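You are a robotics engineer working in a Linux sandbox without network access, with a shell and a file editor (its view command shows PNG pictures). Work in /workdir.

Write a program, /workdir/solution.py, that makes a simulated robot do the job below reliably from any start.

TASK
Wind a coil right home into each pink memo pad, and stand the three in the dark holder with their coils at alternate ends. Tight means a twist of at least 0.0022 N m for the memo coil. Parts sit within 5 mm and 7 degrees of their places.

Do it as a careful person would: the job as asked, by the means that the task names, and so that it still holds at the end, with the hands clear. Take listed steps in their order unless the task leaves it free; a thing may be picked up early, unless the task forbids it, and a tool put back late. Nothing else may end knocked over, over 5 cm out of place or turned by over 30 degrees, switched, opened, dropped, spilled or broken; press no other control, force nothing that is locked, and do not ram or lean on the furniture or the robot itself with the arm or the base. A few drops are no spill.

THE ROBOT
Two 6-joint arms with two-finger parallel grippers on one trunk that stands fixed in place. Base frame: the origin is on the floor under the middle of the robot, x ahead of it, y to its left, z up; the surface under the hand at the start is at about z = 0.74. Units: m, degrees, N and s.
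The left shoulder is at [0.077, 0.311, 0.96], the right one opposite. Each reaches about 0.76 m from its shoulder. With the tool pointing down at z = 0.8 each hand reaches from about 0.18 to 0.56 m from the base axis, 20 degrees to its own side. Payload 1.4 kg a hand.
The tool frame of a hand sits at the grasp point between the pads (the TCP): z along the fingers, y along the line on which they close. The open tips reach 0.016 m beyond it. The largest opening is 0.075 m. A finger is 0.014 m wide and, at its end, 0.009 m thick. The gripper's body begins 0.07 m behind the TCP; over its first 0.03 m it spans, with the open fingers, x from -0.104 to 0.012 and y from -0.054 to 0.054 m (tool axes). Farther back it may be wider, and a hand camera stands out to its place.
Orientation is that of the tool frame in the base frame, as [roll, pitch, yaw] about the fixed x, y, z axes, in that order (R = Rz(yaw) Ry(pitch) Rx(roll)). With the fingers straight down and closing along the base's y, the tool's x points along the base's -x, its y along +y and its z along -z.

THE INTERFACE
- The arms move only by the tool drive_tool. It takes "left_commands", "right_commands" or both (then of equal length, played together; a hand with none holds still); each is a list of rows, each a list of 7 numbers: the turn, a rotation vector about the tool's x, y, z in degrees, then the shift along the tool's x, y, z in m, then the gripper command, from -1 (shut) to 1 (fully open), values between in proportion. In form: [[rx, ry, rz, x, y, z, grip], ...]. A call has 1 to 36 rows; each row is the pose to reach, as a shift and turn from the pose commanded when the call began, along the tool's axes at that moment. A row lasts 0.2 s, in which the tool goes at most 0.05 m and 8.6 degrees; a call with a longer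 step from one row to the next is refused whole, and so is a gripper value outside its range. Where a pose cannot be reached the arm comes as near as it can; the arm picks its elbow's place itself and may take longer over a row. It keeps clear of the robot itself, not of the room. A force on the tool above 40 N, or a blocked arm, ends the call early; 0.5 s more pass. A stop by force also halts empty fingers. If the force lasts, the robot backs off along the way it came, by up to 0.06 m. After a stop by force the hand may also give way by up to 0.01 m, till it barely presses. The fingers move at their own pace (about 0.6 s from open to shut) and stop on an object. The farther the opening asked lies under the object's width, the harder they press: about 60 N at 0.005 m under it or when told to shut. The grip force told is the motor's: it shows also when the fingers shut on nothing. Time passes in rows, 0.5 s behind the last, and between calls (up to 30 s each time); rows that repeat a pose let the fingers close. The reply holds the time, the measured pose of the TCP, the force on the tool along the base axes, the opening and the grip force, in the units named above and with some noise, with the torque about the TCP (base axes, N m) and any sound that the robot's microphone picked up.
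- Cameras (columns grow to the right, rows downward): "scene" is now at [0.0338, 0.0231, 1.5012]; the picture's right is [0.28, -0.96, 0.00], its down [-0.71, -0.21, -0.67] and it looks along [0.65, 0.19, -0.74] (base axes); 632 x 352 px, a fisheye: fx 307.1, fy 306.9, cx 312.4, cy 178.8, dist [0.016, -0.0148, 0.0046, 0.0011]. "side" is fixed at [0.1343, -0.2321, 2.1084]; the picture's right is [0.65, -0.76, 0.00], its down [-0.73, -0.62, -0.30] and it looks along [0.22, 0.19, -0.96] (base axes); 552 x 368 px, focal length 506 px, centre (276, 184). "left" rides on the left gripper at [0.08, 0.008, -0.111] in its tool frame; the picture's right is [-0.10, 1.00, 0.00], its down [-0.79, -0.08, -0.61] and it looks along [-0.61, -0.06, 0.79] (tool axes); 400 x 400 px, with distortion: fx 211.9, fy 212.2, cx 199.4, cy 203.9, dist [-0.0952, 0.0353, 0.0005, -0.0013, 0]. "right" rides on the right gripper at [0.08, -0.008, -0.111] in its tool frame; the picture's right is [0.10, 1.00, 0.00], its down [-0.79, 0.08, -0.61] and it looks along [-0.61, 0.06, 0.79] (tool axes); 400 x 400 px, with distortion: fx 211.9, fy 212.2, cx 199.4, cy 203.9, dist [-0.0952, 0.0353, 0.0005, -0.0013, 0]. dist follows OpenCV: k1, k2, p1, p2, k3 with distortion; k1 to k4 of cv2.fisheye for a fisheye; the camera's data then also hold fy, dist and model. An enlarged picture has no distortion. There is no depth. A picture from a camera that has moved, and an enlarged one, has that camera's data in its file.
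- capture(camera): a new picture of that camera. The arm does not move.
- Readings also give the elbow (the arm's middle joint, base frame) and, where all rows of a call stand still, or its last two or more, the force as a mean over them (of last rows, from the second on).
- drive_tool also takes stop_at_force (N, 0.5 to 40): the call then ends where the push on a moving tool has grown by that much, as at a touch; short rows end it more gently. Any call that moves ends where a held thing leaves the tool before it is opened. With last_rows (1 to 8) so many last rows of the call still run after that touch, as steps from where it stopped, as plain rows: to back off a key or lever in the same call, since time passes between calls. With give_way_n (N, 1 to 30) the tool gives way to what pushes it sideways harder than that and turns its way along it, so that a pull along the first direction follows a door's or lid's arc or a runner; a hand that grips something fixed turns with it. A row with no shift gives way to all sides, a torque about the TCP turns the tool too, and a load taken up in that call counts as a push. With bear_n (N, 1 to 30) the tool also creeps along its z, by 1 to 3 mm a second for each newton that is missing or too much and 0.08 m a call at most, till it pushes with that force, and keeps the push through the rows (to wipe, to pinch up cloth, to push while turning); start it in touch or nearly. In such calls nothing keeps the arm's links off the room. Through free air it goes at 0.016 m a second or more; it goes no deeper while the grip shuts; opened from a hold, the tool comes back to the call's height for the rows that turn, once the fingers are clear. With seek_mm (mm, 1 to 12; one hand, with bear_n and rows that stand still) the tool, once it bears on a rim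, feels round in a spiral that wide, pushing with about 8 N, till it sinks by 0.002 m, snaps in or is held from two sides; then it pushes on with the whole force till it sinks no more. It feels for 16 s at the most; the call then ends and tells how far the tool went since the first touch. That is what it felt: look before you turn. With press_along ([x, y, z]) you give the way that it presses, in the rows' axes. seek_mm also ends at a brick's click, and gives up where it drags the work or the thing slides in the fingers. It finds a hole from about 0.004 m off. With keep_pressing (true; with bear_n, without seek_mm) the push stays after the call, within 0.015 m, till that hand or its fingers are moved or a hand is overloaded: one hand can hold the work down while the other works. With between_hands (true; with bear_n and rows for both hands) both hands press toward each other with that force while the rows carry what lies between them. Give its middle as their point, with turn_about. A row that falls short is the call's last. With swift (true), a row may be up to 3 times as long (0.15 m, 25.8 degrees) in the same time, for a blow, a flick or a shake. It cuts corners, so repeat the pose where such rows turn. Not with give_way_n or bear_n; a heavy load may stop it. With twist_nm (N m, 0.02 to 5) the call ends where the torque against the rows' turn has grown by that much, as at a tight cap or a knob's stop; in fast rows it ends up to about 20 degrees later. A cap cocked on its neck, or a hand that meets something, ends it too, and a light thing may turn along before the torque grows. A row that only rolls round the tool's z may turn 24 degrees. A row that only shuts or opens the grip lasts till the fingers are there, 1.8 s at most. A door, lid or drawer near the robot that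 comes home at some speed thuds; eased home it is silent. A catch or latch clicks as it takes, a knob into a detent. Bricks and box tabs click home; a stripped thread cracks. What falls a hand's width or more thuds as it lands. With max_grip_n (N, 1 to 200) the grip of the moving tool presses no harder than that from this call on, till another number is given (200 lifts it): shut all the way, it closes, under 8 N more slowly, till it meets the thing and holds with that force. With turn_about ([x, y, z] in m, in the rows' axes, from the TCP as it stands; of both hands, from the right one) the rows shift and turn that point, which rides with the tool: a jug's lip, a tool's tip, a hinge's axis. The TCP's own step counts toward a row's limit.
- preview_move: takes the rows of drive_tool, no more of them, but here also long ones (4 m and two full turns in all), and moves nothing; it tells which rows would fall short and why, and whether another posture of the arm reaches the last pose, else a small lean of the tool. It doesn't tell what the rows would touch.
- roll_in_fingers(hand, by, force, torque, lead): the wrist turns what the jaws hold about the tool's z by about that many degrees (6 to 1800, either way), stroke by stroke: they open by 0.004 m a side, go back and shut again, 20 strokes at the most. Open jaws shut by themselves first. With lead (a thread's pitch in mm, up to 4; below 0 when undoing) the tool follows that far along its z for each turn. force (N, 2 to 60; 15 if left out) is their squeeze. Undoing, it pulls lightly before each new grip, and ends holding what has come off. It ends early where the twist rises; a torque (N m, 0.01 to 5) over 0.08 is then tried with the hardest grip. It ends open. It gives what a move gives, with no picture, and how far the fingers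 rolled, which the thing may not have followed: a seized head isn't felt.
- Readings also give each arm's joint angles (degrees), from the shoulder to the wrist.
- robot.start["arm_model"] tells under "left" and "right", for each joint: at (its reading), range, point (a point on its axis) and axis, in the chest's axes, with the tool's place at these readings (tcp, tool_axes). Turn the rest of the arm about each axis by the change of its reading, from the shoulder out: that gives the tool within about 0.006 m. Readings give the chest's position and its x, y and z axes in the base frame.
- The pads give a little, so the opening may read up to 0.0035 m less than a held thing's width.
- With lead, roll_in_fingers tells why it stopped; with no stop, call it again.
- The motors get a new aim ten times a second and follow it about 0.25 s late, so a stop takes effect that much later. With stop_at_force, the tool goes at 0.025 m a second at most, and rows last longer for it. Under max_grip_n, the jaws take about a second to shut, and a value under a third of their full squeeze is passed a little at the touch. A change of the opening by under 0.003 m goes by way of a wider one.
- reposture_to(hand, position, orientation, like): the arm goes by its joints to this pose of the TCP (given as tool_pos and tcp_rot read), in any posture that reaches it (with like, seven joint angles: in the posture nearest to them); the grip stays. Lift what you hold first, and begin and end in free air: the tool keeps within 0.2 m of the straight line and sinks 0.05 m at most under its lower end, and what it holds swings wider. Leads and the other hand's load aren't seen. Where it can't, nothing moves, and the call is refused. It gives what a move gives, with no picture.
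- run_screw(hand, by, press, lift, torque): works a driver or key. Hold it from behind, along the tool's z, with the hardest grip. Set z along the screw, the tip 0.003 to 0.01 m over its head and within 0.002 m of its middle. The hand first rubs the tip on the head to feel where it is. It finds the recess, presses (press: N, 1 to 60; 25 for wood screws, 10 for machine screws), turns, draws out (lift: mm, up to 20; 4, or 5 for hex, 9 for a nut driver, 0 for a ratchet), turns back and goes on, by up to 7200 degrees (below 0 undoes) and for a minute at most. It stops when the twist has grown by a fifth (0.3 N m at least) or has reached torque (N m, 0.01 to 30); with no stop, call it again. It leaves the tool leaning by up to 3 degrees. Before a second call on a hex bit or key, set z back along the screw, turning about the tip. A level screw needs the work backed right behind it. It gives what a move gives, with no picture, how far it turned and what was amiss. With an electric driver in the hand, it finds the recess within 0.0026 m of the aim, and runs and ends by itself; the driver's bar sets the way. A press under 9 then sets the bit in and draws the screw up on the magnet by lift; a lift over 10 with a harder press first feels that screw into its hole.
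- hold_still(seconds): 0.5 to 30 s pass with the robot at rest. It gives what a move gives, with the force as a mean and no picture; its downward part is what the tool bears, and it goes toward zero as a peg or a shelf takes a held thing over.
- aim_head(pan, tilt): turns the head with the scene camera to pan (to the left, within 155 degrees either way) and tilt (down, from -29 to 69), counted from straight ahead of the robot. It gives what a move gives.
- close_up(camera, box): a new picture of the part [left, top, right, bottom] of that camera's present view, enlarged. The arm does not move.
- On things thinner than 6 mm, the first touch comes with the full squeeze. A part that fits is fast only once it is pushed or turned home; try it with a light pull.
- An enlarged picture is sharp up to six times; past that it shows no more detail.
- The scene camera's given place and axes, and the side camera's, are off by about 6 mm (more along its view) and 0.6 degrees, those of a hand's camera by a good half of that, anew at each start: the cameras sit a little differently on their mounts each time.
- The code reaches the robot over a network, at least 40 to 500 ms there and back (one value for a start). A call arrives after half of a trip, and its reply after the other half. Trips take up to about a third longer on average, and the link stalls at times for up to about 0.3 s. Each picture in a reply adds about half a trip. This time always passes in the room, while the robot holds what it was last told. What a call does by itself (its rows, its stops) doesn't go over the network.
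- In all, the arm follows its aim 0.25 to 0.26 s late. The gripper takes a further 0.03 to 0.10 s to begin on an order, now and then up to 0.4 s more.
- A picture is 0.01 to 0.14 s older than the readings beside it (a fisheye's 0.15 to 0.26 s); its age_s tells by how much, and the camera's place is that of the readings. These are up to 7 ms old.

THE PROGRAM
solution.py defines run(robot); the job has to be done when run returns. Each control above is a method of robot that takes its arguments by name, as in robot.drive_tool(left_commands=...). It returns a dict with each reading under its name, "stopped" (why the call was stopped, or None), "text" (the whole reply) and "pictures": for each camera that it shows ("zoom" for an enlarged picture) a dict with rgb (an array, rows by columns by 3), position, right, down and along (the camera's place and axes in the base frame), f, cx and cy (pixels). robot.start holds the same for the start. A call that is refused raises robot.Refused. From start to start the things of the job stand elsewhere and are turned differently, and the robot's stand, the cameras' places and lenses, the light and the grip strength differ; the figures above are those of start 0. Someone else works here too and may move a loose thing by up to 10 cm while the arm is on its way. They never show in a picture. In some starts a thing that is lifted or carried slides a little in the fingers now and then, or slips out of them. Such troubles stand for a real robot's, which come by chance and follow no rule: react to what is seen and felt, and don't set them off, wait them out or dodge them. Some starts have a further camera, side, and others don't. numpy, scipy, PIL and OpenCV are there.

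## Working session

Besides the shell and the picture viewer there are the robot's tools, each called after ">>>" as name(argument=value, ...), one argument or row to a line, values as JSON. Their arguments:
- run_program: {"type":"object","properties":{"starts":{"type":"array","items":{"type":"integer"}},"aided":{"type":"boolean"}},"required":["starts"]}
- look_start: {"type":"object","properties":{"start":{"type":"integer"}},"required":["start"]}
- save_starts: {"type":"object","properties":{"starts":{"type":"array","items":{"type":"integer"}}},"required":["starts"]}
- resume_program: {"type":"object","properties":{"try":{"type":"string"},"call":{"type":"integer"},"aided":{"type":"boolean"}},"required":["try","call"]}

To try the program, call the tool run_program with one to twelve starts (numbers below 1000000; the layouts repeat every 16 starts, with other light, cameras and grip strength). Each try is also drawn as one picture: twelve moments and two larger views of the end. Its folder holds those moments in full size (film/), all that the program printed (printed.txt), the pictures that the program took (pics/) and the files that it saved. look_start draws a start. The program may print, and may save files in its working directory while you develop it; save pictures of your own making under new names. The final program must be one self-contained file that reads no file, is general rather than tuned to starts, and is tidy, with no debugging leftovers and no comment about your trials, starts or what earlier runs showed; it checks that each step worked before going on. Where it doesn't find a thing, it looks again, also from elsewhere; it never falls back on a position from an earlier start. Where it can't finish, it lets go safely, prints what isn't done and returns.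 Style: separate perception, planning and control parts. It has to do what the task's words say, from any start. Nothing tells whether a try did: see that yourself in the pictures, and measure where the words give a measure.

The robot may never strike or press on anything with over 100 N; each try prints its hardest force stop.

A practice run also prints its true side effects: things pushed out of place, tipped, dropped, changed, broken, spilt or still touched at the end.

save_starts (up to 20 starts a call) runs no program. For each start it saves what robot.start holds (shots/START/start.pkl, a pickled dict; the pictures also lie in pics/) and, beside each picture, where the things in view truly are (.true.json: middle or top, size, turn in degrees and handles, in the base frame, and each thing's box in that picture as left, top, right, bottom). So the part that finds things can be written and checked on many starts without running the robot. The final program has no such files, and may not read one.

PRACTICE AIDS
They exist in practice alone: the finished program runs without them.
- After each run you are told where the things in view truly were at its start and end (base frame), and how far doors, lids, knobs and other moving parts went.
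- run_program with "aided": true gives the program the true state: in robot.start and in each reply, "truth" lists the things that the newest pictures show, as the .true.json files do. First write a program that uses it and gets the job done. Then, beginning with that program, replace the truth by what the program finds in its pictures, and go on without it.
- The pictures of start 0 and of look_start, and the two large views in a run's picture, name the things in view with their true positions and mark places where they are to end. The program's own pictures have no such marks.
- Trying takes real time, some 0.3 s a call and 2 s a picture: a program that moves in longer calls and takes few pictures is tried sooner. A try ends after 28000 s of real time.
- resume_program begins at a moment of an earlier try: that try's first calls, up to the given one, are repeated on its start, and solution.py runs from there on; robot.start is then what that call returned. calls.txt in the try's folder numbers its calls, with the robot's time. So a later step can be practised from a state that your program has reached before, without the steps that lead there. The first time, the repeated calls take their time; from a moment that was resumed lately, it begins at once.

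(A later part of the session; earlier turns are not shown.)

```bash
cd /workdir; cat src/p6_job.py
```

```text
# ---------------------------------------------------------------------------
# The job: winding the coils
# ---------------------------------------------------------------------------

COIL_GAP, PAD_GAP = 28 * MM, 22 * MM
NEAR_ENOUGH = spread(0.8, 0.8 * MM)
OVER_THREAD = spread(0.8, (0.5 * MM, 0.5 * MM, 1.2 * MM))
OVER_SLOT = spread((0.6, 0.8, 0.2), (1.2 * MM, 0.25 * MM, 1.5 * MM))


class Winding:
    """Takes one coil off its peg and winds it home into a pad that stands in the rack."""

    def __init__(self, arm, eyes, coil, pad):
        self.arm, self.eyes, self.world, self.planner = arm, eyes, arm.world, arm.planner
        self.coil, self.pad = coil, pad

    @property
    def thread(self):
        return self.world.pose(self.pad) @ THREAD

    @property
    def on_thread(self):
        """The coil's pose in the frame of the thread."""
        return inverse(self.thread) @ self.world.pose(self.coil)

    @property
    def degrees_left(self):
        return (self.on_thread[2, 3] - COIL_HOME) / COIL_PITCH * 360

    def run(self):
        strokes = self.planner.strokes(self.arm.hand, self.thread)
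        LOG("bind", self.coil, self.pad, strokes)
        if self.world.bearer(self.coil) not in (self.arm.hand, self.pad):
            self.take(strokes.lean)
        if self.world.bearer(self.coil) == self.arm.hand:
            self.enter(strokes)
        else:
            over = carry(self.world.pose(self.coil), (0, 0, COIL_LENGTH + 20 * MM))
            self.arm.travel(hand_at(over, (strokes.first + strokes.last) / 2, strokes.lean))
        self.wind(strokes)

    def see_coil(self):
        sight = self.eyes.look(self.arm.hand, self.eyes.around(self.coil))
        return self.eyes.see_coil(sight, self.coil) or self.eyes.see_coil(sight, self.coil, reach=9 * MM)

    def see_at_thread(self):
        end_of_pad = carry(self.world.pose(self.pad), [(-PAD_LENGTH / 2, 0, PAD_HEIGHT / 2), (0, 0, PAD_HEIGHT)])
        sight = self.eyes.look(self.arm.hand, np.vstack([self.eyes.around(self.coil), end_of_pad]))
        seen = self.eyes.see_pad(sight, self.pad) and self.eyes.see_coil(sight, self.coil)
        LOG("   coil on thread", STEP(self.on_thread, np.eye(4)))
        return seen

    def look_at_thread(self):
        self.arm.look_for(f"{self.coil} at {self.pad}", self.see_at_thread)

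    def take(self, lean):
        arm, coil = self.arm, self.coil
        arm.open(35 * MM)
        arm.travel(raised(self.planner.coil_grip(arm.hand, self.world.pose(coil), lean), 30 * MM))
        arm.look_for(coil, self.see_coil)
        grip = self.planner.coil_grip(arm.hand, self.world.pose(coil), lean)
        arm.go(grip, step=GENTLE)
        arm.settle(grip, NEAR_ENOUGH)
        arm.shut_on(coil)
        self.world.put(coil, arm.hand)
        arm.go(raised(grip, 35 * MM), step=GENTLE)
        arm.go(raised(grip, 85 * MM), step=STEADY)
        arm.check_grip(coil)
        self.see_coil()

    def holding_at(self, point, yaw):
        """The tool pose at that yaw which has the held coil upright, its foot at a point."""
        held = inverse(self.world.pose(self.coil)) @ self.arm.pose
        return upright(point, yaw - hand_terms(held)[3]) @ held

    def enter(self, strokes):
        """Set the coil's end on the first hole and turn it in until it stands by itself."""
        arm, coil = self.arm, self.coil
        yaw = self.planner.entry_yaw(arm.hand, self.thread, strokes)

        def over_thread(height):
            return self.holding_at(carry(self.thread, (0, 0, PAD_HEIGHT)) + (0, 0, height), yaw)

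        clear = raised(arm.pose, max(0.0, PAD_HEIGHT + 20 * MM - self.on_thread[2, 3]))
        arm.go(clear, over_thread(20 * MM), over_thread(14 * MM), step=STEADY)
        self.look_at_thread()
        self.world.centre_on(arm.hand, carry(self.world.pose(coil), (0, 0, COIL_LENGTH - COIL_PINCH)))
        arm.go(over_thread(3 * MM), step=CREEPING)
        for _ in range(4):
            arm.settle(over_thread(3 * MM), OVER_THREAD, self.world.pose(coil))
            self.look_at_thread()
            if np.linalg.norm(self.on_thread[:2, 3]) < 1 * MM:
                break
        seated = over_thread(COIL_SEATED - PAD_HEIGHT)
        try:
            arm.go(seated, step=CREEPING)
            arm.follow(winding(seated, self.world.pose(coil)[:3, 3], yaw - strokes.last))
            self.look_at_thread()
            if self.on_thread[2, 3] > COIL_SEATED - 1.2 * MM or np.linalg.norm(self.on_thread[:2, 3]) > 3.5 * MM:
                raise Trouble(f"{coil} did not enter {self.pad}")
        except Trouble:
            arm.go(seated, raised(seated, 15 * MM), step=CREEPING)
            raise
        self.world.put(coil, self.pad)

    def stroke(self, strokes, degrees):
        """Take a new grip on the coil, high enough to stay off the pad, turn it clockwise and let go."""
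        turned = np.clip(self.degrees_left, 0, degrees)
        sink = turned / 360 * COIL_PITCH
        height = max(self.on_thread[2, 3] + COIL_LENGTH - COIL_PINCH, PAD_HEIGHT + 13.5 * MM + sink)
        point = carry(self.thread, (0, 0, height))
        grip = hand_at(point, strokes.last + degrees, strokes.lean)
        self.arm.go(grip)
        self.arm.settle(grip, spread(2, 2 * MM))
        self.arm.shut_on(self.coil)
        self.arm.follow(winding(grip, point, degrees, sink))
        self.arm.open(COIL_GAP)
        self.world.put(self.coil, self.pad, self.world.pose(self.coil) @ screwed(-turned))

    def wind(self, strokes):
        """Turn stroke by stroke until the coil stays put under the fingers, tighten it, and see that it is home."""
        advance = span = strokes.first - strokes.last
        self.arm.open(COIL_GAP)
        self.look_at_thread()
        while advance > 0.4 * span:
            before = self.degrees_left
            for _ in range(int(np.clip(before / span - 1, 1, 3))):
                self.stroke(strokes, min(span, max(self.degrees_left, 0) + 100))
            self.look_at_thread()
            advance = before - self.degrees_left
            LOG("   wind", round(before), round(self.degrees_left), span)
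        stopped_at = self.degrees_left
        self.stroke(strokes, 45)
        self.arm.rise(30 * MM, STEADY)
        self.look_at_thread()
        LOG("   home", round(self.degrees_left))
        if max(stopped_at, self.degrees_left) > 100:
            raise Trouble(f"{self.coil} stopped before it was home")
        home = upright((0, 0, self.on_thread[2, 3]), heading(self.on_thread)) @ screwed(-self.degrees_left)
        self.world.put(self.coil, self.pad, self.thread @ home)
        self.world.tight.add(self.coil)

    def put_back(self):
        """Return the held coil to its peg."""
        arm, peg = self.arm, self.world.pose("board") @ PEGS[self.coil]
        yaw = hand_terms(self.planner.coil_grip(arm.hand, peg, hand_terms(arm.pose)[4]))[3]
        arm.go(self.holding_at(carry(peg, (0, 0, 85 * MM)), yaw), step=STEADY)
        self.see_coil()
        over = self.holding_at(carry(peg, (0, 0, 35 * MM)), yaw)
        arm.go(over, step=GENTLE)
        arm.settle(over, NEAR_ENOUGH)
        arm.touch_down(self.world.pose(self.coil)[2, 3] - peg[2, 3] - 2 * MM)
        self.world.put(self.coil, "board")


# ---------------------------------------------------------------------------
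# The job: standing the pads in the holder
# ---------------------------------------------------------------------------

class Placing:
    """Brings one pad, with its coil, to its slot in the holder."""

    def __init__(self, arms, eyes, pad, slot):
        self.arms, self.eyes, self.world, self.planner = arms, eyes, eyes.world, arms["right"].planner
        self.pad, self.slot = pad, slot

    @property
    def pose(self):
        return self.world.pose(self.pad)

    @property
    def goal(self):
        return self.world.pose("holder") @ self.slot

    @property
    def offset(self):
        """The pad's pose in the frame of its slot."""
        return inverse(self.goal) @ self.pose

    @property
    def in_place(self):
        distance, angle = apart(self.pose, self.goal)
        return self.world.bearer(self.pad) == "holder" and distance < 4.5 * MM and angle < 6

    def run(self):
        left, right = self.arms["left"], self.arms["right"]
        if not stands(self.pose):
            self.stand_up()
        if self.world.bearer(self.pad) == "holder" and abs(self.offset[1, 3]) < 3 * MM:
            self.approach(right, self.goal)
        else:
            if self.planner.pad_grip("right", self.pose, self.goal) is None:
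                hand, place = self.planner.passing(self.pose, self.goal)
                LOG("passing", hand, place[:3, 3], heading(place))
                (right if hand == "left" else left).park()
                self.take(self.arms[hand], place)
                self.stand_on_cloth(self.arms[hand], place)
                self.look(self.arms[hand])
            left.park()
            self.take(right, self.goal)
            self.enter_slot(right)
            self.slide_to_stop(right, 6 * MM)
        for _ in range(2):
            if abs(self.offset[0, 3]) > 3 * MM:
                self.take(right, self.goal)
                self.slide_to_stop(right, 3 * MM)
        if not self.in_place:
            raise Trouble(f"{self.pad} is not in its place in the holder")

    def see(self, arm):
        coil = self.world.borne_by(self.pad)
        sight = self.eyes.look(arm.hand, np.vstack([self.eyes.around(self.pad), self.eyes.around(coil)]))
        return any(self.eyes.see_pad(sight, self.pad, coil, reach) for reach in ((3,) if arm.is_shut else (9, 45)))

    def look(self, arm):
        arm.look_for(self.pad, lambda: self.see(arm))

    def approach(self, arm, place):
        """Bring the open hand over the pad and measure it; gives a grip that also serves at a place."""
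        grip = self.planner.pad_grip(arm.hand, self.pose, place)
        if grip is None:
            raise Trouble(f"{self.pad} is out of the {arm.hand} hand's reach")
        LOG("take", self.pad, arm.hand, hand_terms(grip))
        arm.open(PAD_GAP + 6 * MM * (self.world.bearer(self.pad) != "holder"))
        arm.travel(raised(self.pose @ grip, 55 * MM))
        self.look(arm)
        return grip

    def take(self, arm, place):
        grip = self.approach(arm, place)
        goal = self.pose @ grip
        if apart(arm.pose, goal)[1] > 15:
            arm.go(raised(goal, 55 * MM), step=STEADY)
        arm.go(raised(goal, 35 * MM), goal, step=GENTLE)
        arm.settle(goal, NEAR_ENOUGH)
        arm.shut_on(self.pad)
        self.world.put(self.pad, arm.hand)

    def holding_at(self, arm, pose):
        """The tool pose that has the held pad at a pose."""
        return pose @ inverse(self.pose) @ arm.pose

    def bring_over(self, arm, place):
        """Carry the pad low and round the front of the fixtures, where it is seen how it hangs in the fingers."""
        front, _, level = self.world.pose("rack")[:3, 3] + (-0.14, 0, WALL_HEIGHT + 18 * MM)
        legs = [upright((min(pose[0, 3], front), pose[1, 3], level), heading(pose)) for pose in (self.pose, place)]
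        arm.rise(level - self.pose[2, 3])
        arm.go(*(self.holding_at(arm, pose) for pose in legs), step=20 * MM)
        arm.check_grip(self.pad)
        self.see(arm)
        arm.go(*(self.holding_at(arm, pose) for pose in (legs[-1], raised(place, level - place[2, 3]))), step=STEADY)

    def let_go(self, arm, bearer):
        self.world.put(self.pad, bearer)
        arm.release()
        arm.rise(55 * MM)

    def stand_on_cloth(self, arm, place):
        """The pad may have slid down in the fingers, so the cloth is found by touch."""
        self.bring_over(arm, place)
        over = self.holding_at(arm, raised(place, 12 * MM))
        arm.go(over, step=GENTLE)
        arm.settle(over, NEAR_ENOUGH)
        arm.touch_down(self.pose[2, 3] - place[2, 3] - 4 * MM)
        LOG("   down", (self.pose[:3, 3] - place[:3, 3]) * 1e3)
        self.let_go(arm, "table")

    def take_lying(self, move, name):
        """Shut a hand on the fallen pad or on its coil; gives that hand's arm."""
        arm = self.arms[move.hand]
        LOG("lying", name, move.hand, hand_terms(self.pose @ move.grip), hand_terms(move.path[-1] @ move.grip))
        arm.open(GRIPS[name].width + 12 * MM)
        arm.travel(raised(self.pose @ move.grip, 45 * MM))
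        self.look(arm)
        goal = self.pose @ move.grip
        arm.go(goal @ shift(z=-25 * MM), goal, step=GENTLE)
        arm.settle(goal, NEAR_ENOUGH)
        arm.shut_on(name)
        return arm

    def leave_lying(self, arm, pose):
        """Set the fallen pad down at a pose, let go and measure it."""
        arm.touch_down(2 * MM)
        self.world.put(self.pad, "table", pose)
        arm.release()
        arm.rise(45 * MM)
        self.look(arm)
        arm.park()

    def stand_up(self):
        """Lay the fallen pad where a hand has room, and tip it up on its foot by the end of its coil."""
        shifts, tip = self.planner.righting(self.pad)
        self.world.tight.clear()
        for move in shifts:
            arm, goal = self.take_lying(move, "the fallen pad"), move.path[-1] @ move.grip
            arm.rise(25 * MM)
            arm.go(raised(goal, 25 * MM), raised(goal, 4 * MM), step=STEADY)
            self.leave_lying(arm, move.path[-1])
        arm = self.take_lying(tip, "the fallen pad's coil")
        arm.go(*(raised(pose @ tip.grip, 1.5 * MM) for pose in tip.path[1:]), step=GENTLE)
        self.leave_lying(arm, tip.path[-1])

    def line_up(self, arm, aside):
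        """Hold the pad just above the slot's walls, short of the end stop and a little to one side."""
        def over_slot():
            return self.goal @ shift(-6 * MM, aside, WALL_HEIGHT + 6 * MM)

        arm.go(self.holding_at(arm, over_slot()), step=2 * CREEPING)
        for _ in range(5):
            arm.settle(self.holding_at(arm, over_slot()), OVER_SLOT, over_slot())
            self.look(arm)
            ends = carry(self.offset, [(-22 * MM, 0, 0), (PAD_LENGTH / 2, 0, 0)])
            LOG("   ends", (ends * 1e3).ravel())
            if abs(ends[:, 1] - aside).max() < 0.4 * MM and ends[1, 0] < PAD_LENGTH / 2 - 3 * MM:
                return

    def enter_slot(self, arm):
        self.bring_over(arm, self.goal @ shift(x=-6 * MM))
        self.look(arm)
        self.world.centre_on(arm.hand, carry(self.pose, (0, 0, PAD_HEIGHT - PAD_PINCH)))
        for aside in (0, 0, 0.6, -0.6, 1.2, -1.2):
            self.line_up(arm, aside * MM)
            for height in (WALL_HEIGHT - 5 * MM, WALL_HEIGHT - 11 * MM):
                if not arm.pressing:
                    arm.creep((0, 0, height - self.offset[2, 3]))
            LOG("   entry", self.offset[:3, 3] * 1e3, arm.force)
            self.look(arm)
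            if self.offset[2, 3] < WALL_HEIGHT - 7 * MM:
                return
        raise Trouble(f"{self.pad} does not go into its slot")

    def slide_to_stop(self, arm, height):
        """Move the pad along its slot at that height, set it down and measure it."""
        x, _, z = self.offset[:3, 3]
        arm.creep(self.goal[:3, :3] @ (-1 * MM - x, 0, height - z))
        arm.touch_down(self.offset[2, 3] - 1 * MM)
        LOG("   down", self.offset[:3, 3] * 1e3)
        self.let_go(arm, "holder")
        self.look(arm)
        LOG("   in slot", STEP(self.offset, np.eye(4)))


# ---------------------------------------------------------------------------
# The job as a whole
# ---------------------------------------------------------------------------

class Job:
    TRIES = 5

    def __init__(self, robot):
        self.robot = robot
        self.mishaps = (Trouble, robot.Refused, np.linalg.LinAlgError)
        self.world = World(robot.start)
        self.eyes = Eyes(robot, self.world)
        self.planner = Planner(self.world)
        self.arms = {hand: Arm(robot, hand, self.world, self.planner) for hand in HANDS}
        self.windings = {coil: Winding(self.arms["left"], self.eyes, coil, pad) for coil, pad in zip(COILS, PADS)}
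        self.placings = {pad: Placing(self.arms, self.eyes, pad, slot) for pad, slot in zip(PADS, HOLDER_SLOTS)}

    def park(self):
        for arm in self.arms.values():
            arm.park()

    def find_fixtures(self):
        self.park()
        for pan, tilt in ((0, 55), (20, 50), (-20, 50), (0, 42), (0, 66)):
            self.robot.aim_head(pan=pan, tilt=tilt)
            self.world.note(self.robot.hold_still(seconds=0.5))
            if self.eyes.survey():
                return
        raise Trouble("the rack, the holder and the coils' board were not all found")

    def calibrate(self, arm, fixture):
        """Look at a fixture from several sides, to learn how the arm and its camera are off."""
        seen, point = 0, self.world.pose(fixture)[:3, 3]
        for yaw, lean, distance in ((0, 15, 0.17), (40, 25, 0.13), (-45, 15, 0.14), (-90, 25, 0.12), (-20, 35, 0.13),
                                    (20, 15, 0.2), (-60, 25, 0.19), (0, 35, 0.18), (-30, 5, 0.15)):
            pose = self.planner.view_of(arm.hand, point, yaw * SIDE[arm.hand], lean, distance)
            if pose is not None:
                arm.travel(pose)
                seen += self.world.observe(self.eyes.capture(arm.hand), search=0.06 if seen else 0.15)
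            if seen == 5:
                return
        if seen < 3:
            raise Trouble(f"the {arm.hand} hand's camera did not find the {fixture}")

    def put_away(self, arm):
        """Lower whatever a hand may still hold until it bears, and count it as fallen there."""
        held = self.world.borne_by(arm.hand)
        if held is not None:
            if arm.gap > 1 * MM:
                arm.touch_down(0.0, slack=0.12)
            self.world.let_fall(held)

    def clear(self, arm, keep_coil):
        """Leave a hand open above its work, with what it held standing safely."""
        held = self.world.borne_by(arm.hand)
        if held is not None and not arm.holds(held):
            self.put_away(arm)
        elif held in PADS:
            place = self.planner.resting_place(arm.hand, inverse(self.world.pose(held)) @ arm.pose)
            self.placings[held].stand_on_cloth(arm, place)
        elif held in COILS:
            if keep_coil:
                return
            self.windings[held].put_back()
        if arm.is_shut:
            arm.release()
        if arm.pose[2, 3] < self.world.pose("table")[2, 3] + CLEAR_HEIGHT + 20 * MM:
            with suppress(Trouble):
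                arm.rise(40 * MM)

    def recover(self, pad):
        """Clear the hands and, if a pad was on its way, look for it."""
        for arm in self.arms.values():
            self.clear(arm, keep_coil=True)
        if pad is not None:
            self.park()
            self.eyes.search(pad)

    def persist(self, step, *arguments, pad=None):
        """Do a step. After a mishap, recover and go on from there."""
        for attempt in range(1, self.TRIES + 1):
            try:
                if attempt > 1:
                    self.recover(pad)
                return step(*arguments)
            except self.mishaps as mishap:
                if attempt == self.TRIES:
                    raise
                print(f"Trying again: {mishap}")

    def work(self):
        left, right = self.arms["left"], self.arms["right"]
        self.persist(self.find_fixtures)
        self.persist(self.calibrate, right, "holder")
        self.persist(right.park)
        self.persist(self.calibrate, left, "rack")
        for coil in COILS:
            self.persist(self.windings[coil].run)
        first, middle, last = PADS
        for pad in (first, last, middle):
            self.persist(self.placings[pad].run, pad=pad)
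        for coil, pad in zip(COILS, PADS):
            if coil not in self.world.tight:
                self.persist(Winding(right, self.eyes, coil, pad).run)
        for pad in PADS:  # the work on its neighbours may have shifted a pad
            self.persist(self.placings[pad].run, pad=pad)

    def shortfalls(self):
        for coil, pad in zip(COILS, PADS):
            if coil not in self.world.tight:
                yield f"{coil} is not known to be wound home into {pad}"
            if pad not in self.world.things or not self.placings[pad].in_place:
                yield f"{pad} does not stand in its place in the holder"

    def run(self):
        try:
            self.work()
        except self.mishaps as mishap:
            print(f"Giving up: {mishap}")
            for arm in self.arms.values():
                with suppress(*self.mishaps):
                    self.clear(arm, keep_coil=False)
        for arm in self.arms.values():
            with suppress(*self.mishaps):
                arm.park()
        missing = list(self.shortfalls())
        print("Not done: " + "; ".join(missing) if missing else "Done: three bound pads stand in the holder.")


def run(robot):
    Job(robot).run()
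```

```bash
cd /workdir; cat src/p1_geometry.py
```

```text
"""Wind a coil into each of three memo pads and stand the pads in the holder.

The left hand takes each coil off its peg and screws it into a pad that stands in the rack.
Each pad then goes to the holder in the right hand, by way of the cloth if that hand cannot
reach it. The hands' cameras guide every approach and keep the arms calibrated.

Parts: geometry, shapes of the things, perception, planning, control, the job.
Poses are 4 x 4 matrices. Lengths are in metres, and angles in degrees unless stated.
"""
from collections import namedtuple
from contextlib import suppress
from itertools import product

import cv2
import numpy as np
from scipy.ndimage import map_coordinates
from scipy.spatial.transform import Rotation

MM = 1e-3
HANDS = ("left", "right")
PADS = ("pad 1", "pad 2", "pad 3")
COILS = ("coil 1", "coil 2", "coil 3")


class Trouble(Exception):
    """A step did not work out."""


# ---------------------------------------------------------------------------
# Geometry
# ---------------------------------------------------------------------------

def frame(rotation=None, origin=(0, 0, 0)):
    pose = np.eye(4)
    pose[:3, 3] = origin
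    if rotation is not None:
        pose[:3, :3] = rotation
    return pose


def shift(x=0.0, y=0.0, z=0.0):
    return frame(origin=(x, y, z))


def turn(axis, degrees):
    return frame(Rotation.from_euler(axis, degrees, degrees=True).as_matrix())


def inverse(pose):
    back = pose[:3, :3].T
    return frame(back, -back @ pose[:3, 3])


def carry(pose, points):
    return np.asarray(points, float) @ pose[:3, :3].T + pose[:3, 3]


def nudge(vector):
    """The pose of a rotation vector (radians) followed by a shift."""
    return frame(cv2.Rodrigues(np.array(vector[:3], float))[0], vector[3:6])


def difference(goal, pose):
    """Rotation vector (radians) and shift from pose to goal, in the base axes."""
    spin = Rotation.from_matrix(goal[:3, :3] @ pose[:3, :3].T).as_rotvec()
    return np.r_[spin, goal[:3, 3] - pose[:3, 3]]


def displaced(pose, vector):
    """The pose after a turn about its own origin and a shift, in the base axes."""
    return frame(nudge(vector)[:3, :3] @ pose[:3, :3], pose[:3, 3] + vector[3:6])


def apart(a, b):
    """Distance and angle between two poses."""
    step = difference(a, b)
    return np.linalg.norm(step[3:]), np.degrees(np.linalg.norm(step[:3]))


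def from_axes(axes, origin):
    u, _, v = np.linalg.svd(np.array(axes, float).T)
    return frame(u @ v, origin)


def swung(a, b):
    """The smallest turn that takes one unit vector to another."""
    axis = np.cross(a, b)
    sine = max(np.linalg.norm(axis), 1e-12)
    return nudge([*axis / sine * np.arctan2(sine, np.dot(a, b)), 0, 0, 0])


def upright(origin, yaw=0.0):
    return shift(*origin) @ turn("z", yaw)


def heading(pose):
    return np.degrees(np.arctan2(pose[1, 0], pose[0, 0]))


def levelled(pose):
    """The upright pose with the same heading, at zero height."""
    return upright((*pose[:2, 3], 0), heading(pose))


def stands(pose):
    return pose[2, 2] > 0.7


def spread(degrees, metres):
    """Standard deviations of a pose: three of the turn, three of the shift."""
    return np.r_[np.radians(np.broadcast_to(degrees, 3)), np.broadcast_to(metres, 3)]


class Chain:
    """Kinematics of one arm, in radians of its six moving joints."""

    JOINTS = [0, 1, 3, 4, 5, 6]

    def __init__(self, start, hand):
        model = start["arm_model"][hand]
        chest = from_axes(start["chest axes"], start["chest position"])
        axes = np.array(model["axis"], float)[self.JOINTS] @ chest[:3, :3].T
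        self.axes = axes / np.linalg.norm(axes, axis=1)[:, None]
        self.points = carry(chest, model["point"])[self.JOINTS]
        self.home = np.radians(model["at"])[self.JOINTS]
        self.limits = np.radians(model["range"])[self.JOINTS]
        self.home_tool = chest @ from_axes(model["tool_axes"], model["tcp"])

    def _links(self, joints):
        links = [np.eye(4)]
        for axis, point, angle in zip(self.axes, self.points, joints - self.home):
            rotation = cv2.Rodrigues(axis * angle)[0]
            links.append(links[-1] @ frame(rotation, point - rotation @ point))
        return np.array(links)

    def tool(self, joints):
        return self._links(joints)[-1] @ self.home_tool

    def solve(self, goal, joints):
        """The joints that put the tool at goal, or None if there are none near."""
        for _ in range(30):
            links = self._links(joints)
            tool = links[-1] @ self.home_tool
            error = difference(goal, tool)
            if abs(error).max() < 1e-5:
                return joints
            axes = np.einsum("nij,nj->ni", links[:-1, :3, :3], self.axes)
            points = np.einsum("nij,nj->ni", links[:-1, :3, :3], self.points) + links[:-1, :3, 3]
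            slope = np.c_[axes, np.cross(axes, tool[:3, 3] - points)].T
            step = np.linalg.solve(slope.T @ slope + 1e-6 * np.eye(6), slope.T @ error)
            joints = joints + step * min(1.0, 0.4 / abs(step).max())
        return None

    def margin(self, joints):
        """Degrees from the nearest joint limit."""
        return np.degrees(np.minimum(joints - self.limits[:, 0], self.limits[:, 1] - joints).min())


# ---------------------------------------------------------------------------
# Shapes of the things
# ---------------------------------------------------------------------------

CLOTH, WOOD, DARK_WOOD, PINK, PAPER, STEEL, HIDDEN = range(7)
COLOURS = np.array([[105, 135, 165], [175, 130, 85], [105, 65, 45], [205, 28, 108],
                    [215, 212, 228], [180, 180, 190], [0, 0, 0]], float)

TABLE_HEIGHT = 0.74
PINCH = 8 * MM  # from the TCP towards the fingertips, to where things are held
PLATE = 12.2 * MM
WALL_HEIGHT = 20 * MM
SCREW_RADIUS, SCREW_HEIGHT = 3.7 * MM, 0.65 * MM
PAD_LENGTH, PAD_THICKNESS, PAD_HEIGHT = 90 * MM, 8.1 * MM, 58 * MM
COIL_RADIUS, COIL_PITCH, COIL_TURNS, WIRE = 6.47 * MM, 7.5 * MM, 10, 1.4 * MM
COIL_LENGTH, COIL_WIDTH = COIL_PITCH * COIL_TURNS, 2 * COIL_RADIUS + WIRE

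# Frames: a fixture's is at the middle of its plate's top, a pad's at the middle
# of its foot with the holes towards -x, a coil's at its foot with the wire's end at +y.
RACK_SLOTS = [shift(y=y * MM) for y in (-55, 0, 55)]
HOLDER_SLOTS = [shift(y=-34 * MM), turn("z", 180), shift(y=34 * MM)]
PEGS = {coil: shift(x=x * MM, z=0.6 * MM) for coil, x in zip(COILS, (-50, 0, 50))}
THREAD = shift(x=-44 * MM)

# The half turns that leave a pad's outline as it is; the first two also leave it standing.
PAD_FLIPS = [np.eye(4)] + [shift(z=PAD_HEIGHT / 2) @ turn(axis, 180) @ shift(z=-PAD_HEIGHT / 2) for axis in "zxy"]

# Heights of a coil's foot in its pad: at the first hole, and wound right home.
COIL_SEATED, COIL_HOME = 55.8 * MM, 2.6 * MM


class Shape:
    """Boxes (low corner, high corner, materials across x, y and z) and screw heads, in mm."""

    def __init__(self, boxes, screws=()):
        corners = np.array([box[:2] for box in boxes], float) * MM
        self.low, self.high = corners.min(axis=1), corners.max(axis=1)
        self.materials = np.array([np.broadcast_to(box[2], 3) for box in boxes])
        self.screws = np.array(screws, float).reshape(-1, 2) * MM
        self.points, self.tangents = self._outline()

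    def _outline(self):
        """Points and tangents along all edges."""
        points, tangents = [np.zeros((0, 3))], [np.zeros((0, 3))]
        for low, high, materials in zip(self.low, self.high, self.materials):
            if materials[0] == HIDDEN:
                continue
            for axis, first, second in product(range(3), (low, high), (low, high)):
                length = high[axis] - low[axis]
                count = max(4, round(length / (4 * MM)))
                end = min(2 * MM, length / 3)
                edge = np.zeros((count, 3))
                edge[:, axis] = np.linspace(low[axis] + end, high[axis] - end, count)
                edge[:, axis - 1], edge[:, axis - 2] = first[axis - 1], second[axis - 2]
                points.append(edge)
                tangents.append(np.tile(np.eye(3)[axis], (count, 1)))
        angles = np.arange(12) * np.pi / 6
        ring = np.c_[np.cos(angles), np.sin(angles), np.zeros(12)]
        for x, y in self.screws:
            points.append(SCREW_RADIUS * ring + (x, y, SCREW_HEIGHT))
            tangents.append(np.roll(ring, -3, axis=0))
        return np.vstack(points), np.vstack(tangents)

    def holds_any(self, points):
        return ((points[:, None] > self.low) & (points[:, None] < self.high)).all(axis=2).any()

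    def cast(self, origin, rays):
        """How far along each ray the shape is met (inf if not), and its material there."""
        rays = np.where(abs(rays) < 1e-9, 1e-9, rays)
        a, b = (self.low - origin) / rays[:, None], (self.high - origin) / rays[:, None]
        near = np.minimum(a, b)
        enter = near.max(axis=2)
        enter[(enter > np.maximum(a, b).min(axis=2)) | (enter < 0)] = np.inf
        rows, box = np.arange(len(rays)), enter.argmin(axis=1)
        depth, material = enter[rows, box], self.materials[box, near[rows, box].argmax(axis=1)]
        level = (SCREW_HEIGHT - origin[2]) / rays[:, 2]
        for screw in self.screws:
            off = np.linalg.norm(origin[:2] + level[:, None] * rays[:, :2] - screw, axis=1)
            hit = (off < SCREW_RADIUS) & (level > 0) & (level < depth)
            depth[hit], material[hit] = level[hit], STEEL
        return depth, material


def slotted_plate(half_x, half_y, screw, slots, material):
    """A plate with two side walls and an end stop for each slot; its near edge bears a label."""
    thickness, height = PLATE / MM, WALL_HEIGHT / MM
    boxes = [((-half_x, -half_y, -thickness), (half_x, half_y, 0), material),
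             ((-half_x - 0.2, -36, -thickness), (-half_x, 36, 0), HIDDEN)]
    walls = [((-28.2, 4.8, 0), (49.8, 8.8, height)), ((-28.2, -4.8, 0), (49.8, -8.8, height)),
             ((45.8, -4.8, 0), (49.8, 4.8, height))]
    for slot, wall in product(slots, walls):
        boxes.append((*carry(slot, np.array(wall) * MM) / MM, material))
    return Shape(boxes, [(a * screw[0], b * screw[1]) for a, b in product((-1, 1), repeat=2)])


def gripper_shape(gap):
    """A rough outline of the fingers and the gripper's body, in the tool frame."""
    boxes = [((-106, -62, -100), (14, 62, -62), HIDDEN)]
    inner = gap / 2 / MM
    for side, (front, back, width, thickness) in product(
            (-1, 1), ((16, 6, 12, 5), (6, -10, 28, 10), (-10, -30, 44, 18), (-30, -70, 75, 32))):
        boxes.append(((-width, side * inner, back), (7, side * (inner + thickness), front), HIDDEN))
    return Shape(boxes)


def helix(turns):
    """Points on the middle of the wire, that many turns from its lower end."""
    angle = 2 * np.pi * turns
    return np.c_[-COIL_RADIUS * np.sin(angle), COIL_RADIUS * np.cos(angle), COIL_PITCH * turns]


def screwed(degrees):
    """The motion of a coil along its own helix; clockwise from above takes it down."""
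    return turn("z", degrees) @ shift(z=degrees / 360 * COIL_PITCH)


FIXTURES = {
    "rack": slotted_plate(69.5, 94.1, (61, 86.5), RACK_SLOTS, WOOD),
    "holder": slotted_plate(69.3, 62.8, (60.7, 55.2), HOLDER_SLOTS, DARK_WOOD),
    "board": Shape([((-79.3, -24.8, -PLATE / MM), (79.3, 24.8, 0), WOOD)], [(-70.8, 0), (70.8, 0)]),
}
PAD = Shape([(np.array([-PAD_LENGTH / 2, -PAD_THICKNESS / 2, 0]) / MM,
              np.array([PAD_LENGTH / 2, PAD_THICKNESS / 2, PAD_HEIGHT]) / MM, (PAPER, PINK, PAPER))])

# The room that an open hand needs behind its fingertips, in the tool frame: fingers, body, camera.
HAND_ROOM = Shape([((-55, -52, -35), (12, 52, -15), STEEL), ((-108, -59, -150), (17, 59, -35), STEEL),
                   ((17, -35, -150), (105, 35, -85), STEEL)])
TRUNK_FRONT = 0.155
```

```bash
cd /workdir; cat src/p2_perception.py
```

```text
# ---------------------------------------------------------------------------
# Perception: pictures
# ---------------------------------------------------------------------------

def chroma(rgb):
    """Colour without brightness: red against blue, and purple against green."""
    share = (rgb + 6.0) / (rgb + 6.0).sum(axis=-1, keepdims=True)
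    return np.stack([share[..., 0] - share[..., 2],
                     (share[..., 0] + share[..., 2]) / 2 - share[..., 1]], axis=-1)


TONES = chroma(COLOURS)


def picture_pose(picture):
    return from_axes([picture[axis] for axis in ("right", "down", "along")], picture["position"])


class View:
    """A picture and its lens. Points and rays are in the frame of the camera."""

    def __init__(self, picture, camera_pose):
        self.rgb = np.asarray(picture["rgb"], np.float32)
        self.size = np.array(self.rgb.shape[1::-1])
        self.axes = camera_pose[:3, :3].T @ picture_pose(picture)[:3, :3]
        self.focal = np.array([picture["f"], picture.get("fy", picture["f"])])
        self.centre = np.array([picture["cx"], picture["cy"]]) - 0.5
        self.lens, self.dist = picture.get("model"), picture.get("dist")

    def _distort(self, flat):
        square = (flat ** 2).sum(axis=-1, keepdims=True)
        if self.lens == "fisheye":
            radius = np.sqrt(square) + 1e-12
            angle = np.arctan(radius)
            return flat * angle / radius * np.polyval([*self.dist[::-1], 1.0], angle ** 2)
        if self.lens is not None:
            k1, k2, p1, p2, k3 = self.dist
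            skew = 2 * (flat @ [p2, p1])[..., None] * flat + square * [p2, p1]
            return flat * np.polyval([k3, k2, k1, 1.0], square) + skew
        return flat

    def pixels(self, points):
        points = points @ self.axes
        flat = np.clip(points[..., :2] / np.maximum(points[..., 2:], 1e-3), -4, 4)
        return self._distort(flat) * self.focal + self.centre

    def rays(self, pixels):
        seen = (np.asarray(pixels, float) - self.centre) / self.focal
        flat = seen.copy()
        for _ in range(25 if self.lens else 0):
            flat = np.clip(flat + seen - self._distort(flat), -4, 4)
        return np.concatenate([flat, np.ones_like(flat[..., :1])], axis=-1) @ self.axes.T

    def shows(self, points, border=5):
        pixels = self.pixels(points)
        return (points[..., 2] > 0.03) & ((pixels > border) & (pixels < self.size - 1 - border)).all(axis=-1)

    def across(self, points, tangents):
        """Pixels of points on a curve, the curve's normals there, and its foreshortening."""
        pixels = self.pixels(points)
        along = self.pixels(points + 0.1 * MM * tangents) - pixels
        length = np.maximum(np.linalg.norm(along, axis=1), 1e-9)
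        return (pixels, np.c_[-along[:, 1], along[:, 0]] / length[:, None],
                length * points[:, 2] / (0.1 * MM * self.focal[0]))


def sample(image, pixels):
    """An image's values between its pixels."""
    if image.ndim == 3:
        return np.stack([sample(image[..., k], pixels) for k in range(image.shape[2])], axis=-1)
    return map_coordinates(image, [pixels[..., 1], pixels[..., 0]], order=1, mode="nearest")


def nearest(image, pixels):
    """An image's values at the nearest pixels."""
    spot = np.clip(np.rint(pixels).astype(int), 0, np.array(image.shape[1::-1]) - 1)
    return image[spot[..., 1], spot[..., 0]]


def cast(scene, rays):
    """Depth and material along rays from the camera; scene maps names to (shape, pose)."""
    depth, material = np.full(len(rays), np.inf), np.full(len(rays), CLOTH)
    for shape, pose in scene.values():
        met, made_of = shape.cast(inverse(pose)[:3, 3], rays @ pose[:3, :3])
        material = np.where(met < depth, made_of, material)
        depth = np.minimum(met, depth)
    return depth, material


# ---------------------------------------------------------------------------
# Perception: fitting outlines
# ---------------------------------------------------------------------------

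Edges = namedtuple("Edges", "points pixels normals before after")
Fit = namedtuple("Fit", "values information agreeing sought")


class Marks(namedtuple("Marks", "view name points normals found sought")):
    """Points of a thing's outline, and where across the outline a picture shows them."""

    def errors(self, pose):
        """The misses, in units of what may be expected of a true mark."""
        points = carry(pose, self.points)
        noise = np.hypot(0.4, 0.15 * MM * self.view.focal[0] / np.maximum(points[:, 2], 0.05))
        return ((self.view.pixels(points) - self.found) * self.normals).sum(axis=1) / noise


def expected_edges(view, scene, name, side=2.0):
    """The parts of a thing's outline that should show between two different colours."""
    shape, pose = scene[name]
    points = carry(pose, shape.points)
    pixels, normals, length = view.across(points, shape.tangents @ pose[:3, :3].T)
    keep = np.flatnonzero(view.shows(points) & (length > 0.2))
    keep = keep[cast(scene, points[keep])[0] > 0.995]
    far_a, a, b, far_b = (cast(scene, view.rays(pixels[keep] + step * normals[keep]))[1]
                          for step in (-side, -0.3, 0.3, side))
    clear = (far_a == a) & (far_b == b) & (a != HIDDEN) & (b != HIDDEN)
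    clear &= np.linalg.norm(TONES[a] - TONES[b], axis=1) > 0.1
    keep = keep[clear]
    return Edges(shape.points[keep], pixels[keep], normals[keep], a[clear], b[clear])


def find_edges(view, scene, name, reach):
    """Look across each expected edge, up to reach pixels, for its change of colour."""
    edges = expected_edges(view, scene, name)
    steps = np.arange(-reach - 3, reach + 3.01, 0.5)
    profile = sample(view.rgb, edges.pixels[:, None] + steps[:, None] * edges.normals[:, None])
    tone, before, after = chroma(profile), TONES[edges.before, None], TONES[edges.after, None]
    level = (tone * (after - before)).sum(axis=2) / ((after - before) ** 2).sum(axis=2)
    rise, steep = level[:, 8:] - level[:, :-8], level[:, 5:-3] - level[:, 3:-5]
    miss = np.linalg.norm(tone[:, :-8] - before, axis=2) + np.linalg.norm(tone[:, 8:] - after, axis=2)
    score = np.minimum(rise, 1) + steep - 1.5 * miss - 0.2 * (steps[4:-4] / reach) ** 2
    rows, best = np.arange(len(score)), score[:, 2:-2].argmax(axis=1) + 2
    good = (rise[rows, best] > 0.4) & (miss[rows, best] < 0.3)
    offset = steps[best + 4]
    for _ in range(2):
        middle = np.clip(np.rint((offset - steps[0]) * 2).astype(int), 4, len(steps) - 5)
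        window = profile[rows[:, None], middle[:, None] + np.arange(-4, 5)]
        change = window[:, -1:] - window[:, :1]
        part = ((window - window[:, :1]) * change).sum(axis=2) / np.maximum((change ** 2).sum(axis=2), 1)
        below = (part[:, 1:-1] < 0.5).sum(axis=1)
        low, high = part[rows, below], part[rows, below + 1]
        offset = steps[middle] + (below - 4 + np.clip((0.5 - low) / np.maximum(high - low, 1e-3), 0, 1)) / 2
    good &= np.linalg.norm(change[:, 0], axis=1) > 20
    found = edges.pixels + offset[:, None] * edges.normals
    return Marks(view, name, edges.points[good], edges.normals[good], found[good], len(good))


def best_turn(view, scene, names, reach):
    """The turn of the camera, up to reach radians, that best lays the outlines on the picture."""
    edges = Edges(*map(np.concatenate, zip(*(expected_edges(view, scene, name, 3.0) for name in names))))
    if len(edges.points) == 0:
        return np.eye(4)
    tone = chroma(cv2.GaussianBlur(view.rgb, (0, 0), 1.0))
    likeness = np.exp(-((tone[:, :, None] - TONES) ** 2).sum(axis=-1) / (2 * 0.09 ** 2))
    every = slice(None, None, max(1, len(edges.points) // 150))
    sides = [(view.rays(edges.pixels + step * edges.normals)[every], material[every])
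             for step, material in ((-3, edges.before), (3, edges.after))]
    angles = np.arange(-reach, reach, 2.0 / view.focal[0])
    turns = Rotation.from_rotvec(list(product(angles, angles, (-reach / 3, 0, reach / 3)))).as_matrix()
    score = 1.0
    for rays, material in sides:
        spot = np.clip(np.rint(view.pixels(rays @ turns)).astype(int), 0, view.size - 1)
        score = score * likeness[spot[..., 1], spot[..., 0], material]
    return frame(turns[score.mean(axis=1).argmax()])


def adjust(find, poses_of, mean, information, values, reaches):
    """Robust least squares between a prior and the marks that find() gives at ever smaller reach."""
    for reach in reaches:
        marks = find(values, reach)

        def errors(trial):
            poses = poses_of(trial)
            return np.concatenate([group.errors(poses[group.name]) for group in marks])

        misses = errors(values)
        slope = np.stack([(errors(values + 1e-6 * unit) - misses) / 1e-6
                          for unit in np.eye(len(values))], axis=1)
        share = min(1.0, 60 / max(len(misses), 1))
        for step in range(7):
            weights = share / (1 + (misses / max(1.5, 2.5 * reach * 0.6 ** step)) ** 2) ** 2
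            total = information + slope.T @ (slope * weights[:, None])
            values = values - np.linalg.solve(total, slope.T @ (weights * misses) + information @ (values - mean))
            misses = errors(values)
    poses = poses_of(values)
    agreeing = [(abs(group.errors(poses[group.name])) < 2.5).sum() for group in marks]
    return Fit(values, total, np.array(agreeing), np.array([group.sought for group in marks]))


# ---------------------------------------------------------------------------
# Perception: pads and coils
# ---------------------------------------------------------------------------

def paper_lines():
    """Points and tangents along the middle of a pad's four narrow faces."""
    corners = np.array([(-1, 0, 0), (-1, 0, 1), (1, 0, 1), (1, 0, 0), (-1, 0, 0)]) * (PAD_LENGTH / 2, 0, PAD_HEIGHT)
    points, tangents = [], []
    for start, way in zip(corners, np.diff(corners, axis=0)):
        length = np.linalg.norm(way)
        for along in np.arange(2 * MM, length - MM, 1.5 * MM):
            points.append(start + way * along / length)
            tangents.append(way / length)
    return np.array(points), np.array(tangents)


PAPER_LINES = paper_lines()


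def find_paper(view, scene, name, reach):
    """Look across a pad's narrow faces, up to reach pixels, for the middle of the white band."""
    pose = scene[name][1]
    points = carry(pose, PAPER_LINES[0])
    _, normals, length = view.across(points, PAPER_LINES[1] @ pose[:3, :3].T)
    sides = [points + sign * 0.4 * PAD_THICKNESS * pose[:3, 1] for sign in (-1, 1)]
    width = abs(((view.pixels(sides[0]) - view.pixels(sides[1])) * normals).sum(axis=1)) / 0.8
    keep = np.flatnonzero(view.shows(points) & (length > 0.25) & (width > 5) & (cast(scene, points)[0] > 0.998))
    points, normals, width = points[keep], normals[keep], width[keep]
    offsets = np.linspace(-reach, reach, 4 * reach + 1) * PAD_THICKNESS / width[:, None]
    lightness = np.log(view.rgb[..., 1] + 10)

    def level(aside):
        return sample(lightness, view.pixels(points[:, None] + (offsets + aside)[..., None] * pose[:3, 1]))

    span = PAD_THICKNESS * np.maximum(0.05, 0.9 / width)[:, None]
    falls = np.array([level(sign * (PAD_THICKNESS / 2 - span)) - level(sign * (PAD_THICKNESS / 2 + span))
                      for sign in (-1, 1)])
    score = np.sqrt(np.maximum(falls, 0).prod(axis=0))
    rows, best = np.arange(len(score)), score.argmax(axis=1)
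    near_best = abs(np.arange(score.shape[1]) - best[:, None]) < 6
    weights = np.maximum(score - 0.6 * score[rows, best, None], 0) * near_best
    good = (falls[:, rows, best].min(axis=0) > 0.15) & (best > 0) & (best < 4 * reach)
    middle = (weights * offsets).sum(axis=1) / np.maximum(weights.sum(axis=1), 1e-9)
    found = view.pixels(points + middle[:, None] * pose[:3, 1])
    return Marks(view, name, PAPER_LINES[0][keep][good], normals[good], found[good], len(good))


class WireImage:
    """How much each pixel of a view looks like dark wire at a given distance."""

    STEPS = 36

    def __init__(self, view, scene, distance):
        self.view, self.scene = view, scene
        self.width = WIRE * view.focal[0] / max(distance, 0.05)
        size = 2 * int(1.5 * self.width + 0.5) + 1
        self.bright = cv2.GaussianBlur(view.rgb.max(axis=2), (0, 0), 0.6)
        self.ground = cv2.morphologyEx(self.bright, cv2.MORPH_CLOSE,
                                       cv2.getStructuringElement(cv2.MORPH_ELLIPSE, (size, size)))
        dark = np.clip((self.ground - self.bright) / (self.ground + 10) / 0.45, 0, 1)
        self.dark = cv2.GaussianBlur(dark, (0, 0), 0.3 * self.width)

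    def _unhidden(self, points):
        return self.view.shows(points) & (cast(self.scene, points)[0] > 0.995)

    def _plain(self, points):
        """Where wire would show: unhidden, and before something lighter than itself."""
        pixels, unhidden = self.view.pixels(points), self._unhidden(points)
        if not unhidden.any():
            return unhidden
        wire = np.percentile(nearest(self.bright, pixels[unhidden]), 35)
        return unhidden & (nearest(self.ground, pixels) > 1.5 * wire + 15)

    def _crossings(self, pixels, turns):
        """Which points of the helix lie over which others in the picture."""
        close = np.linalg.norm(pixels[:, None] - pixels, axis=2) < 1.1 * self.width
        return close & (abs(turns[:, None] - turns) > 0.25)

    def best_shift(self, pose, reach):
        """The pose within reach of the given one whose helix covers the most wire."""
        points = carry(pose, helix(np.arange(0, COIL_TURNS, 1 / 17)))
        points = points[self._unhidden(points)]
        if len(points) < 20:
            return pose
        sideways = np.arange(-reach, reach + 1e-6, 0.75 * MM)
        shifts = np.array(list(product(sideways, sideways, np.arange(-5, 5) * COIL_PITCH / 10))) @ pose[:3, :3].T
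        score = nearest(self.dark, self.view.pixels(points + shifts[:, None])).mean(axis=1)
        return shift(*shifts[score.argmax()]) @ pose

    def find_wire(self, pose, reach):
        """Look across the helix, where it does not cross itself, for the middle of the wire."""
        turns = np.arange(0.1, COIL_TURNS - 0.1, 1 / self.STEPS)
        points = carry(pose, helix(turns))
        tangents = carry(pose, helix(turns + 1e-3)) - points
        pixels, normals, _ = self.view.across(points, tangents / np.linalg.norm(tangents, axis=1)[:, None])
        keep = self._plain(points) & ~self._crossings(pixels, turns).any(axis=1)
        pixels, normals = pixels[keep], normals[keep]
        steps = np.linspace(-1, 1, 21) * reach * self.width / 4
        profile = sample(self.dark, pixels[:, None] + steps[:, None] * normals[:, None])
        rows, best = np.arange(len(profile)), profile[:, 1:-1].argmax(axis=1) + 1
        left, peak, right = (profile[rows, best + k] for k in (-1, 0, 1))
        good = (peak > 0.4) & (peak >= left) & (peak >= right)
        offset = steps[best] + (steps[1] - steps[0]) * (right - left) / np.maximum(4 * peak - 2 * (left + right), 1e-6)
        found = pixels + offset[:, None] * normals
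        return Marks(self.view, "coil", helix(turns[keep][good]), normals[good], found[good], len(good))

    def best_ends(self, pose):
        """Screw the pose along its helix until the wire's ends match the picture."""
        spare, length = 3 * self.STEPS, COIL_TURNS * self.STEPS
        turns = np.arange(-spare, length + spare) / self.STEPS
        points = carry(pose, helix(turns))
        pixels, outward = self.view.pixels(points), abs(turns - COIL_TURNS / 2)
        covered = (self._crossings(pixels, turns) & (outward < outward[:, None])).any(axis=1)
        evidence = np.clip((sample(self.dark, pixels) - 0.6) / 0.15, -1, 1) * (self._plain(points) & ~covered)
        score = np.convolve(evidence, np.ones(length), "valid")
        degrees = np.arange(-spare, spare + 1) * 360 / self.STEPS
        best = (score - abs(degrees) / 90).argmax()
        LOG("   plain", round(score[best] - score[abs(degrees - degrees[best]) >= 50].max(), 1))
        return pose @ screwed(degrees[best])


def fit_coil(view, scene, guess, reach):
    """A coil's pose in the camera's frame, or None if the picture shows none within reach of the guess."""
    middle = shift(z=COIL_LENGTH / 2)
    image = WireImage(view, scene, (guess @ middle)[2, 3])
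    pose = image.best_shift(guess, reach)
    for reaches in ((4, 4, 3), (3, 2)):
        def poses_of(values, pivot=pose @ middle):
            return {"coil": pivot @ nudge(values) @ inverse(middle)}

        fit = adjust(lambda values, span: [image.find_wire(poses_of(values)["coil"], span)], poses_of,
                     np.zeros(6), np.diag(spread((4, 4, 0.5), 3 * MM) ** -2), np.zeros(6), reaches)
        pose = image.best_ends(poses_of(fit.values)["coil"])
    LOG("   coil", fit.agreeing, fit.sought)
    return pose if fit.agreeing[0] > max(25, 0.6 * fit.sought[0]) else None


def fit_pad(views, scene, guesses, pivot, doubt, bound=None):
    """A pad's pose in the camera's frame, or None if the pictures show none near the guesses.

    The doubt is that of a turn about a pivot in the pad, and of a shift, in the pad's axes.
    If the pad has a coil in it, bound is the coil's pose in the pad. The first guess is favoured.
    """
    if bound is not None:
        image = WireImage(views[-1], scene, (guesses[0] @ bound @ shift(z=COIL_LENGTH / 2))[2, 3])

    def fit_from(guess):
        def poses_of(values):
            pose = guess @ shift(*pivot) @ nudge(values) @ inverse(shift(*pivot))
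            return {"pad": pose} if bound is None else {"pad": pose, "coil": pose @ bound}

        def find(values, reach):
            poses = poses_of(values)
            staged = {**scene, "pad": (PAD, poses["pad"])}
            view = views[0] if reach > 5 else views[-1]
            marks = [find_edges(view, staged, "pad", reach), find_paper(view, staged, "pad", reach)]
            if bound is not None:
                image.scene = staged
                marks.append(image.find_wire(poses["coil"], min(reach, 4)))
            return marks

        fit = adjust(find, poses_of, np.zeros(6), np.diag(doubt ** -2), np.zeros(6), (8, 6, 5, 3, 2))
        wire, missing_wire = fit.agreeing[2:].sum(), (fit.sought - fit.agreeing)[2:].sum()
        LOG("      fit", fit.agreeing, fit.sought, STEP(inverse(guesses[0]) @ poses_of(fit.values)["pad"], np.eye(4)))
        if (fit.agreeing.sum() < max(15, 0.25 * fit.sought.sum()) or fit.agreeing[:2].sum() < 0.17 * fit.sought[:2].sum()
                or (bound is not None and wire < max(6, missing_wire))):
            return -np.inf, None
        return fit.agreeing.sum() - 2 * missing_wire + 4 * (guess is guesses[0]), poses_of(fit.values)["pad"]

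    return max(map(fit_from, guesses), key=lambda pair: pair[0])[1]
```

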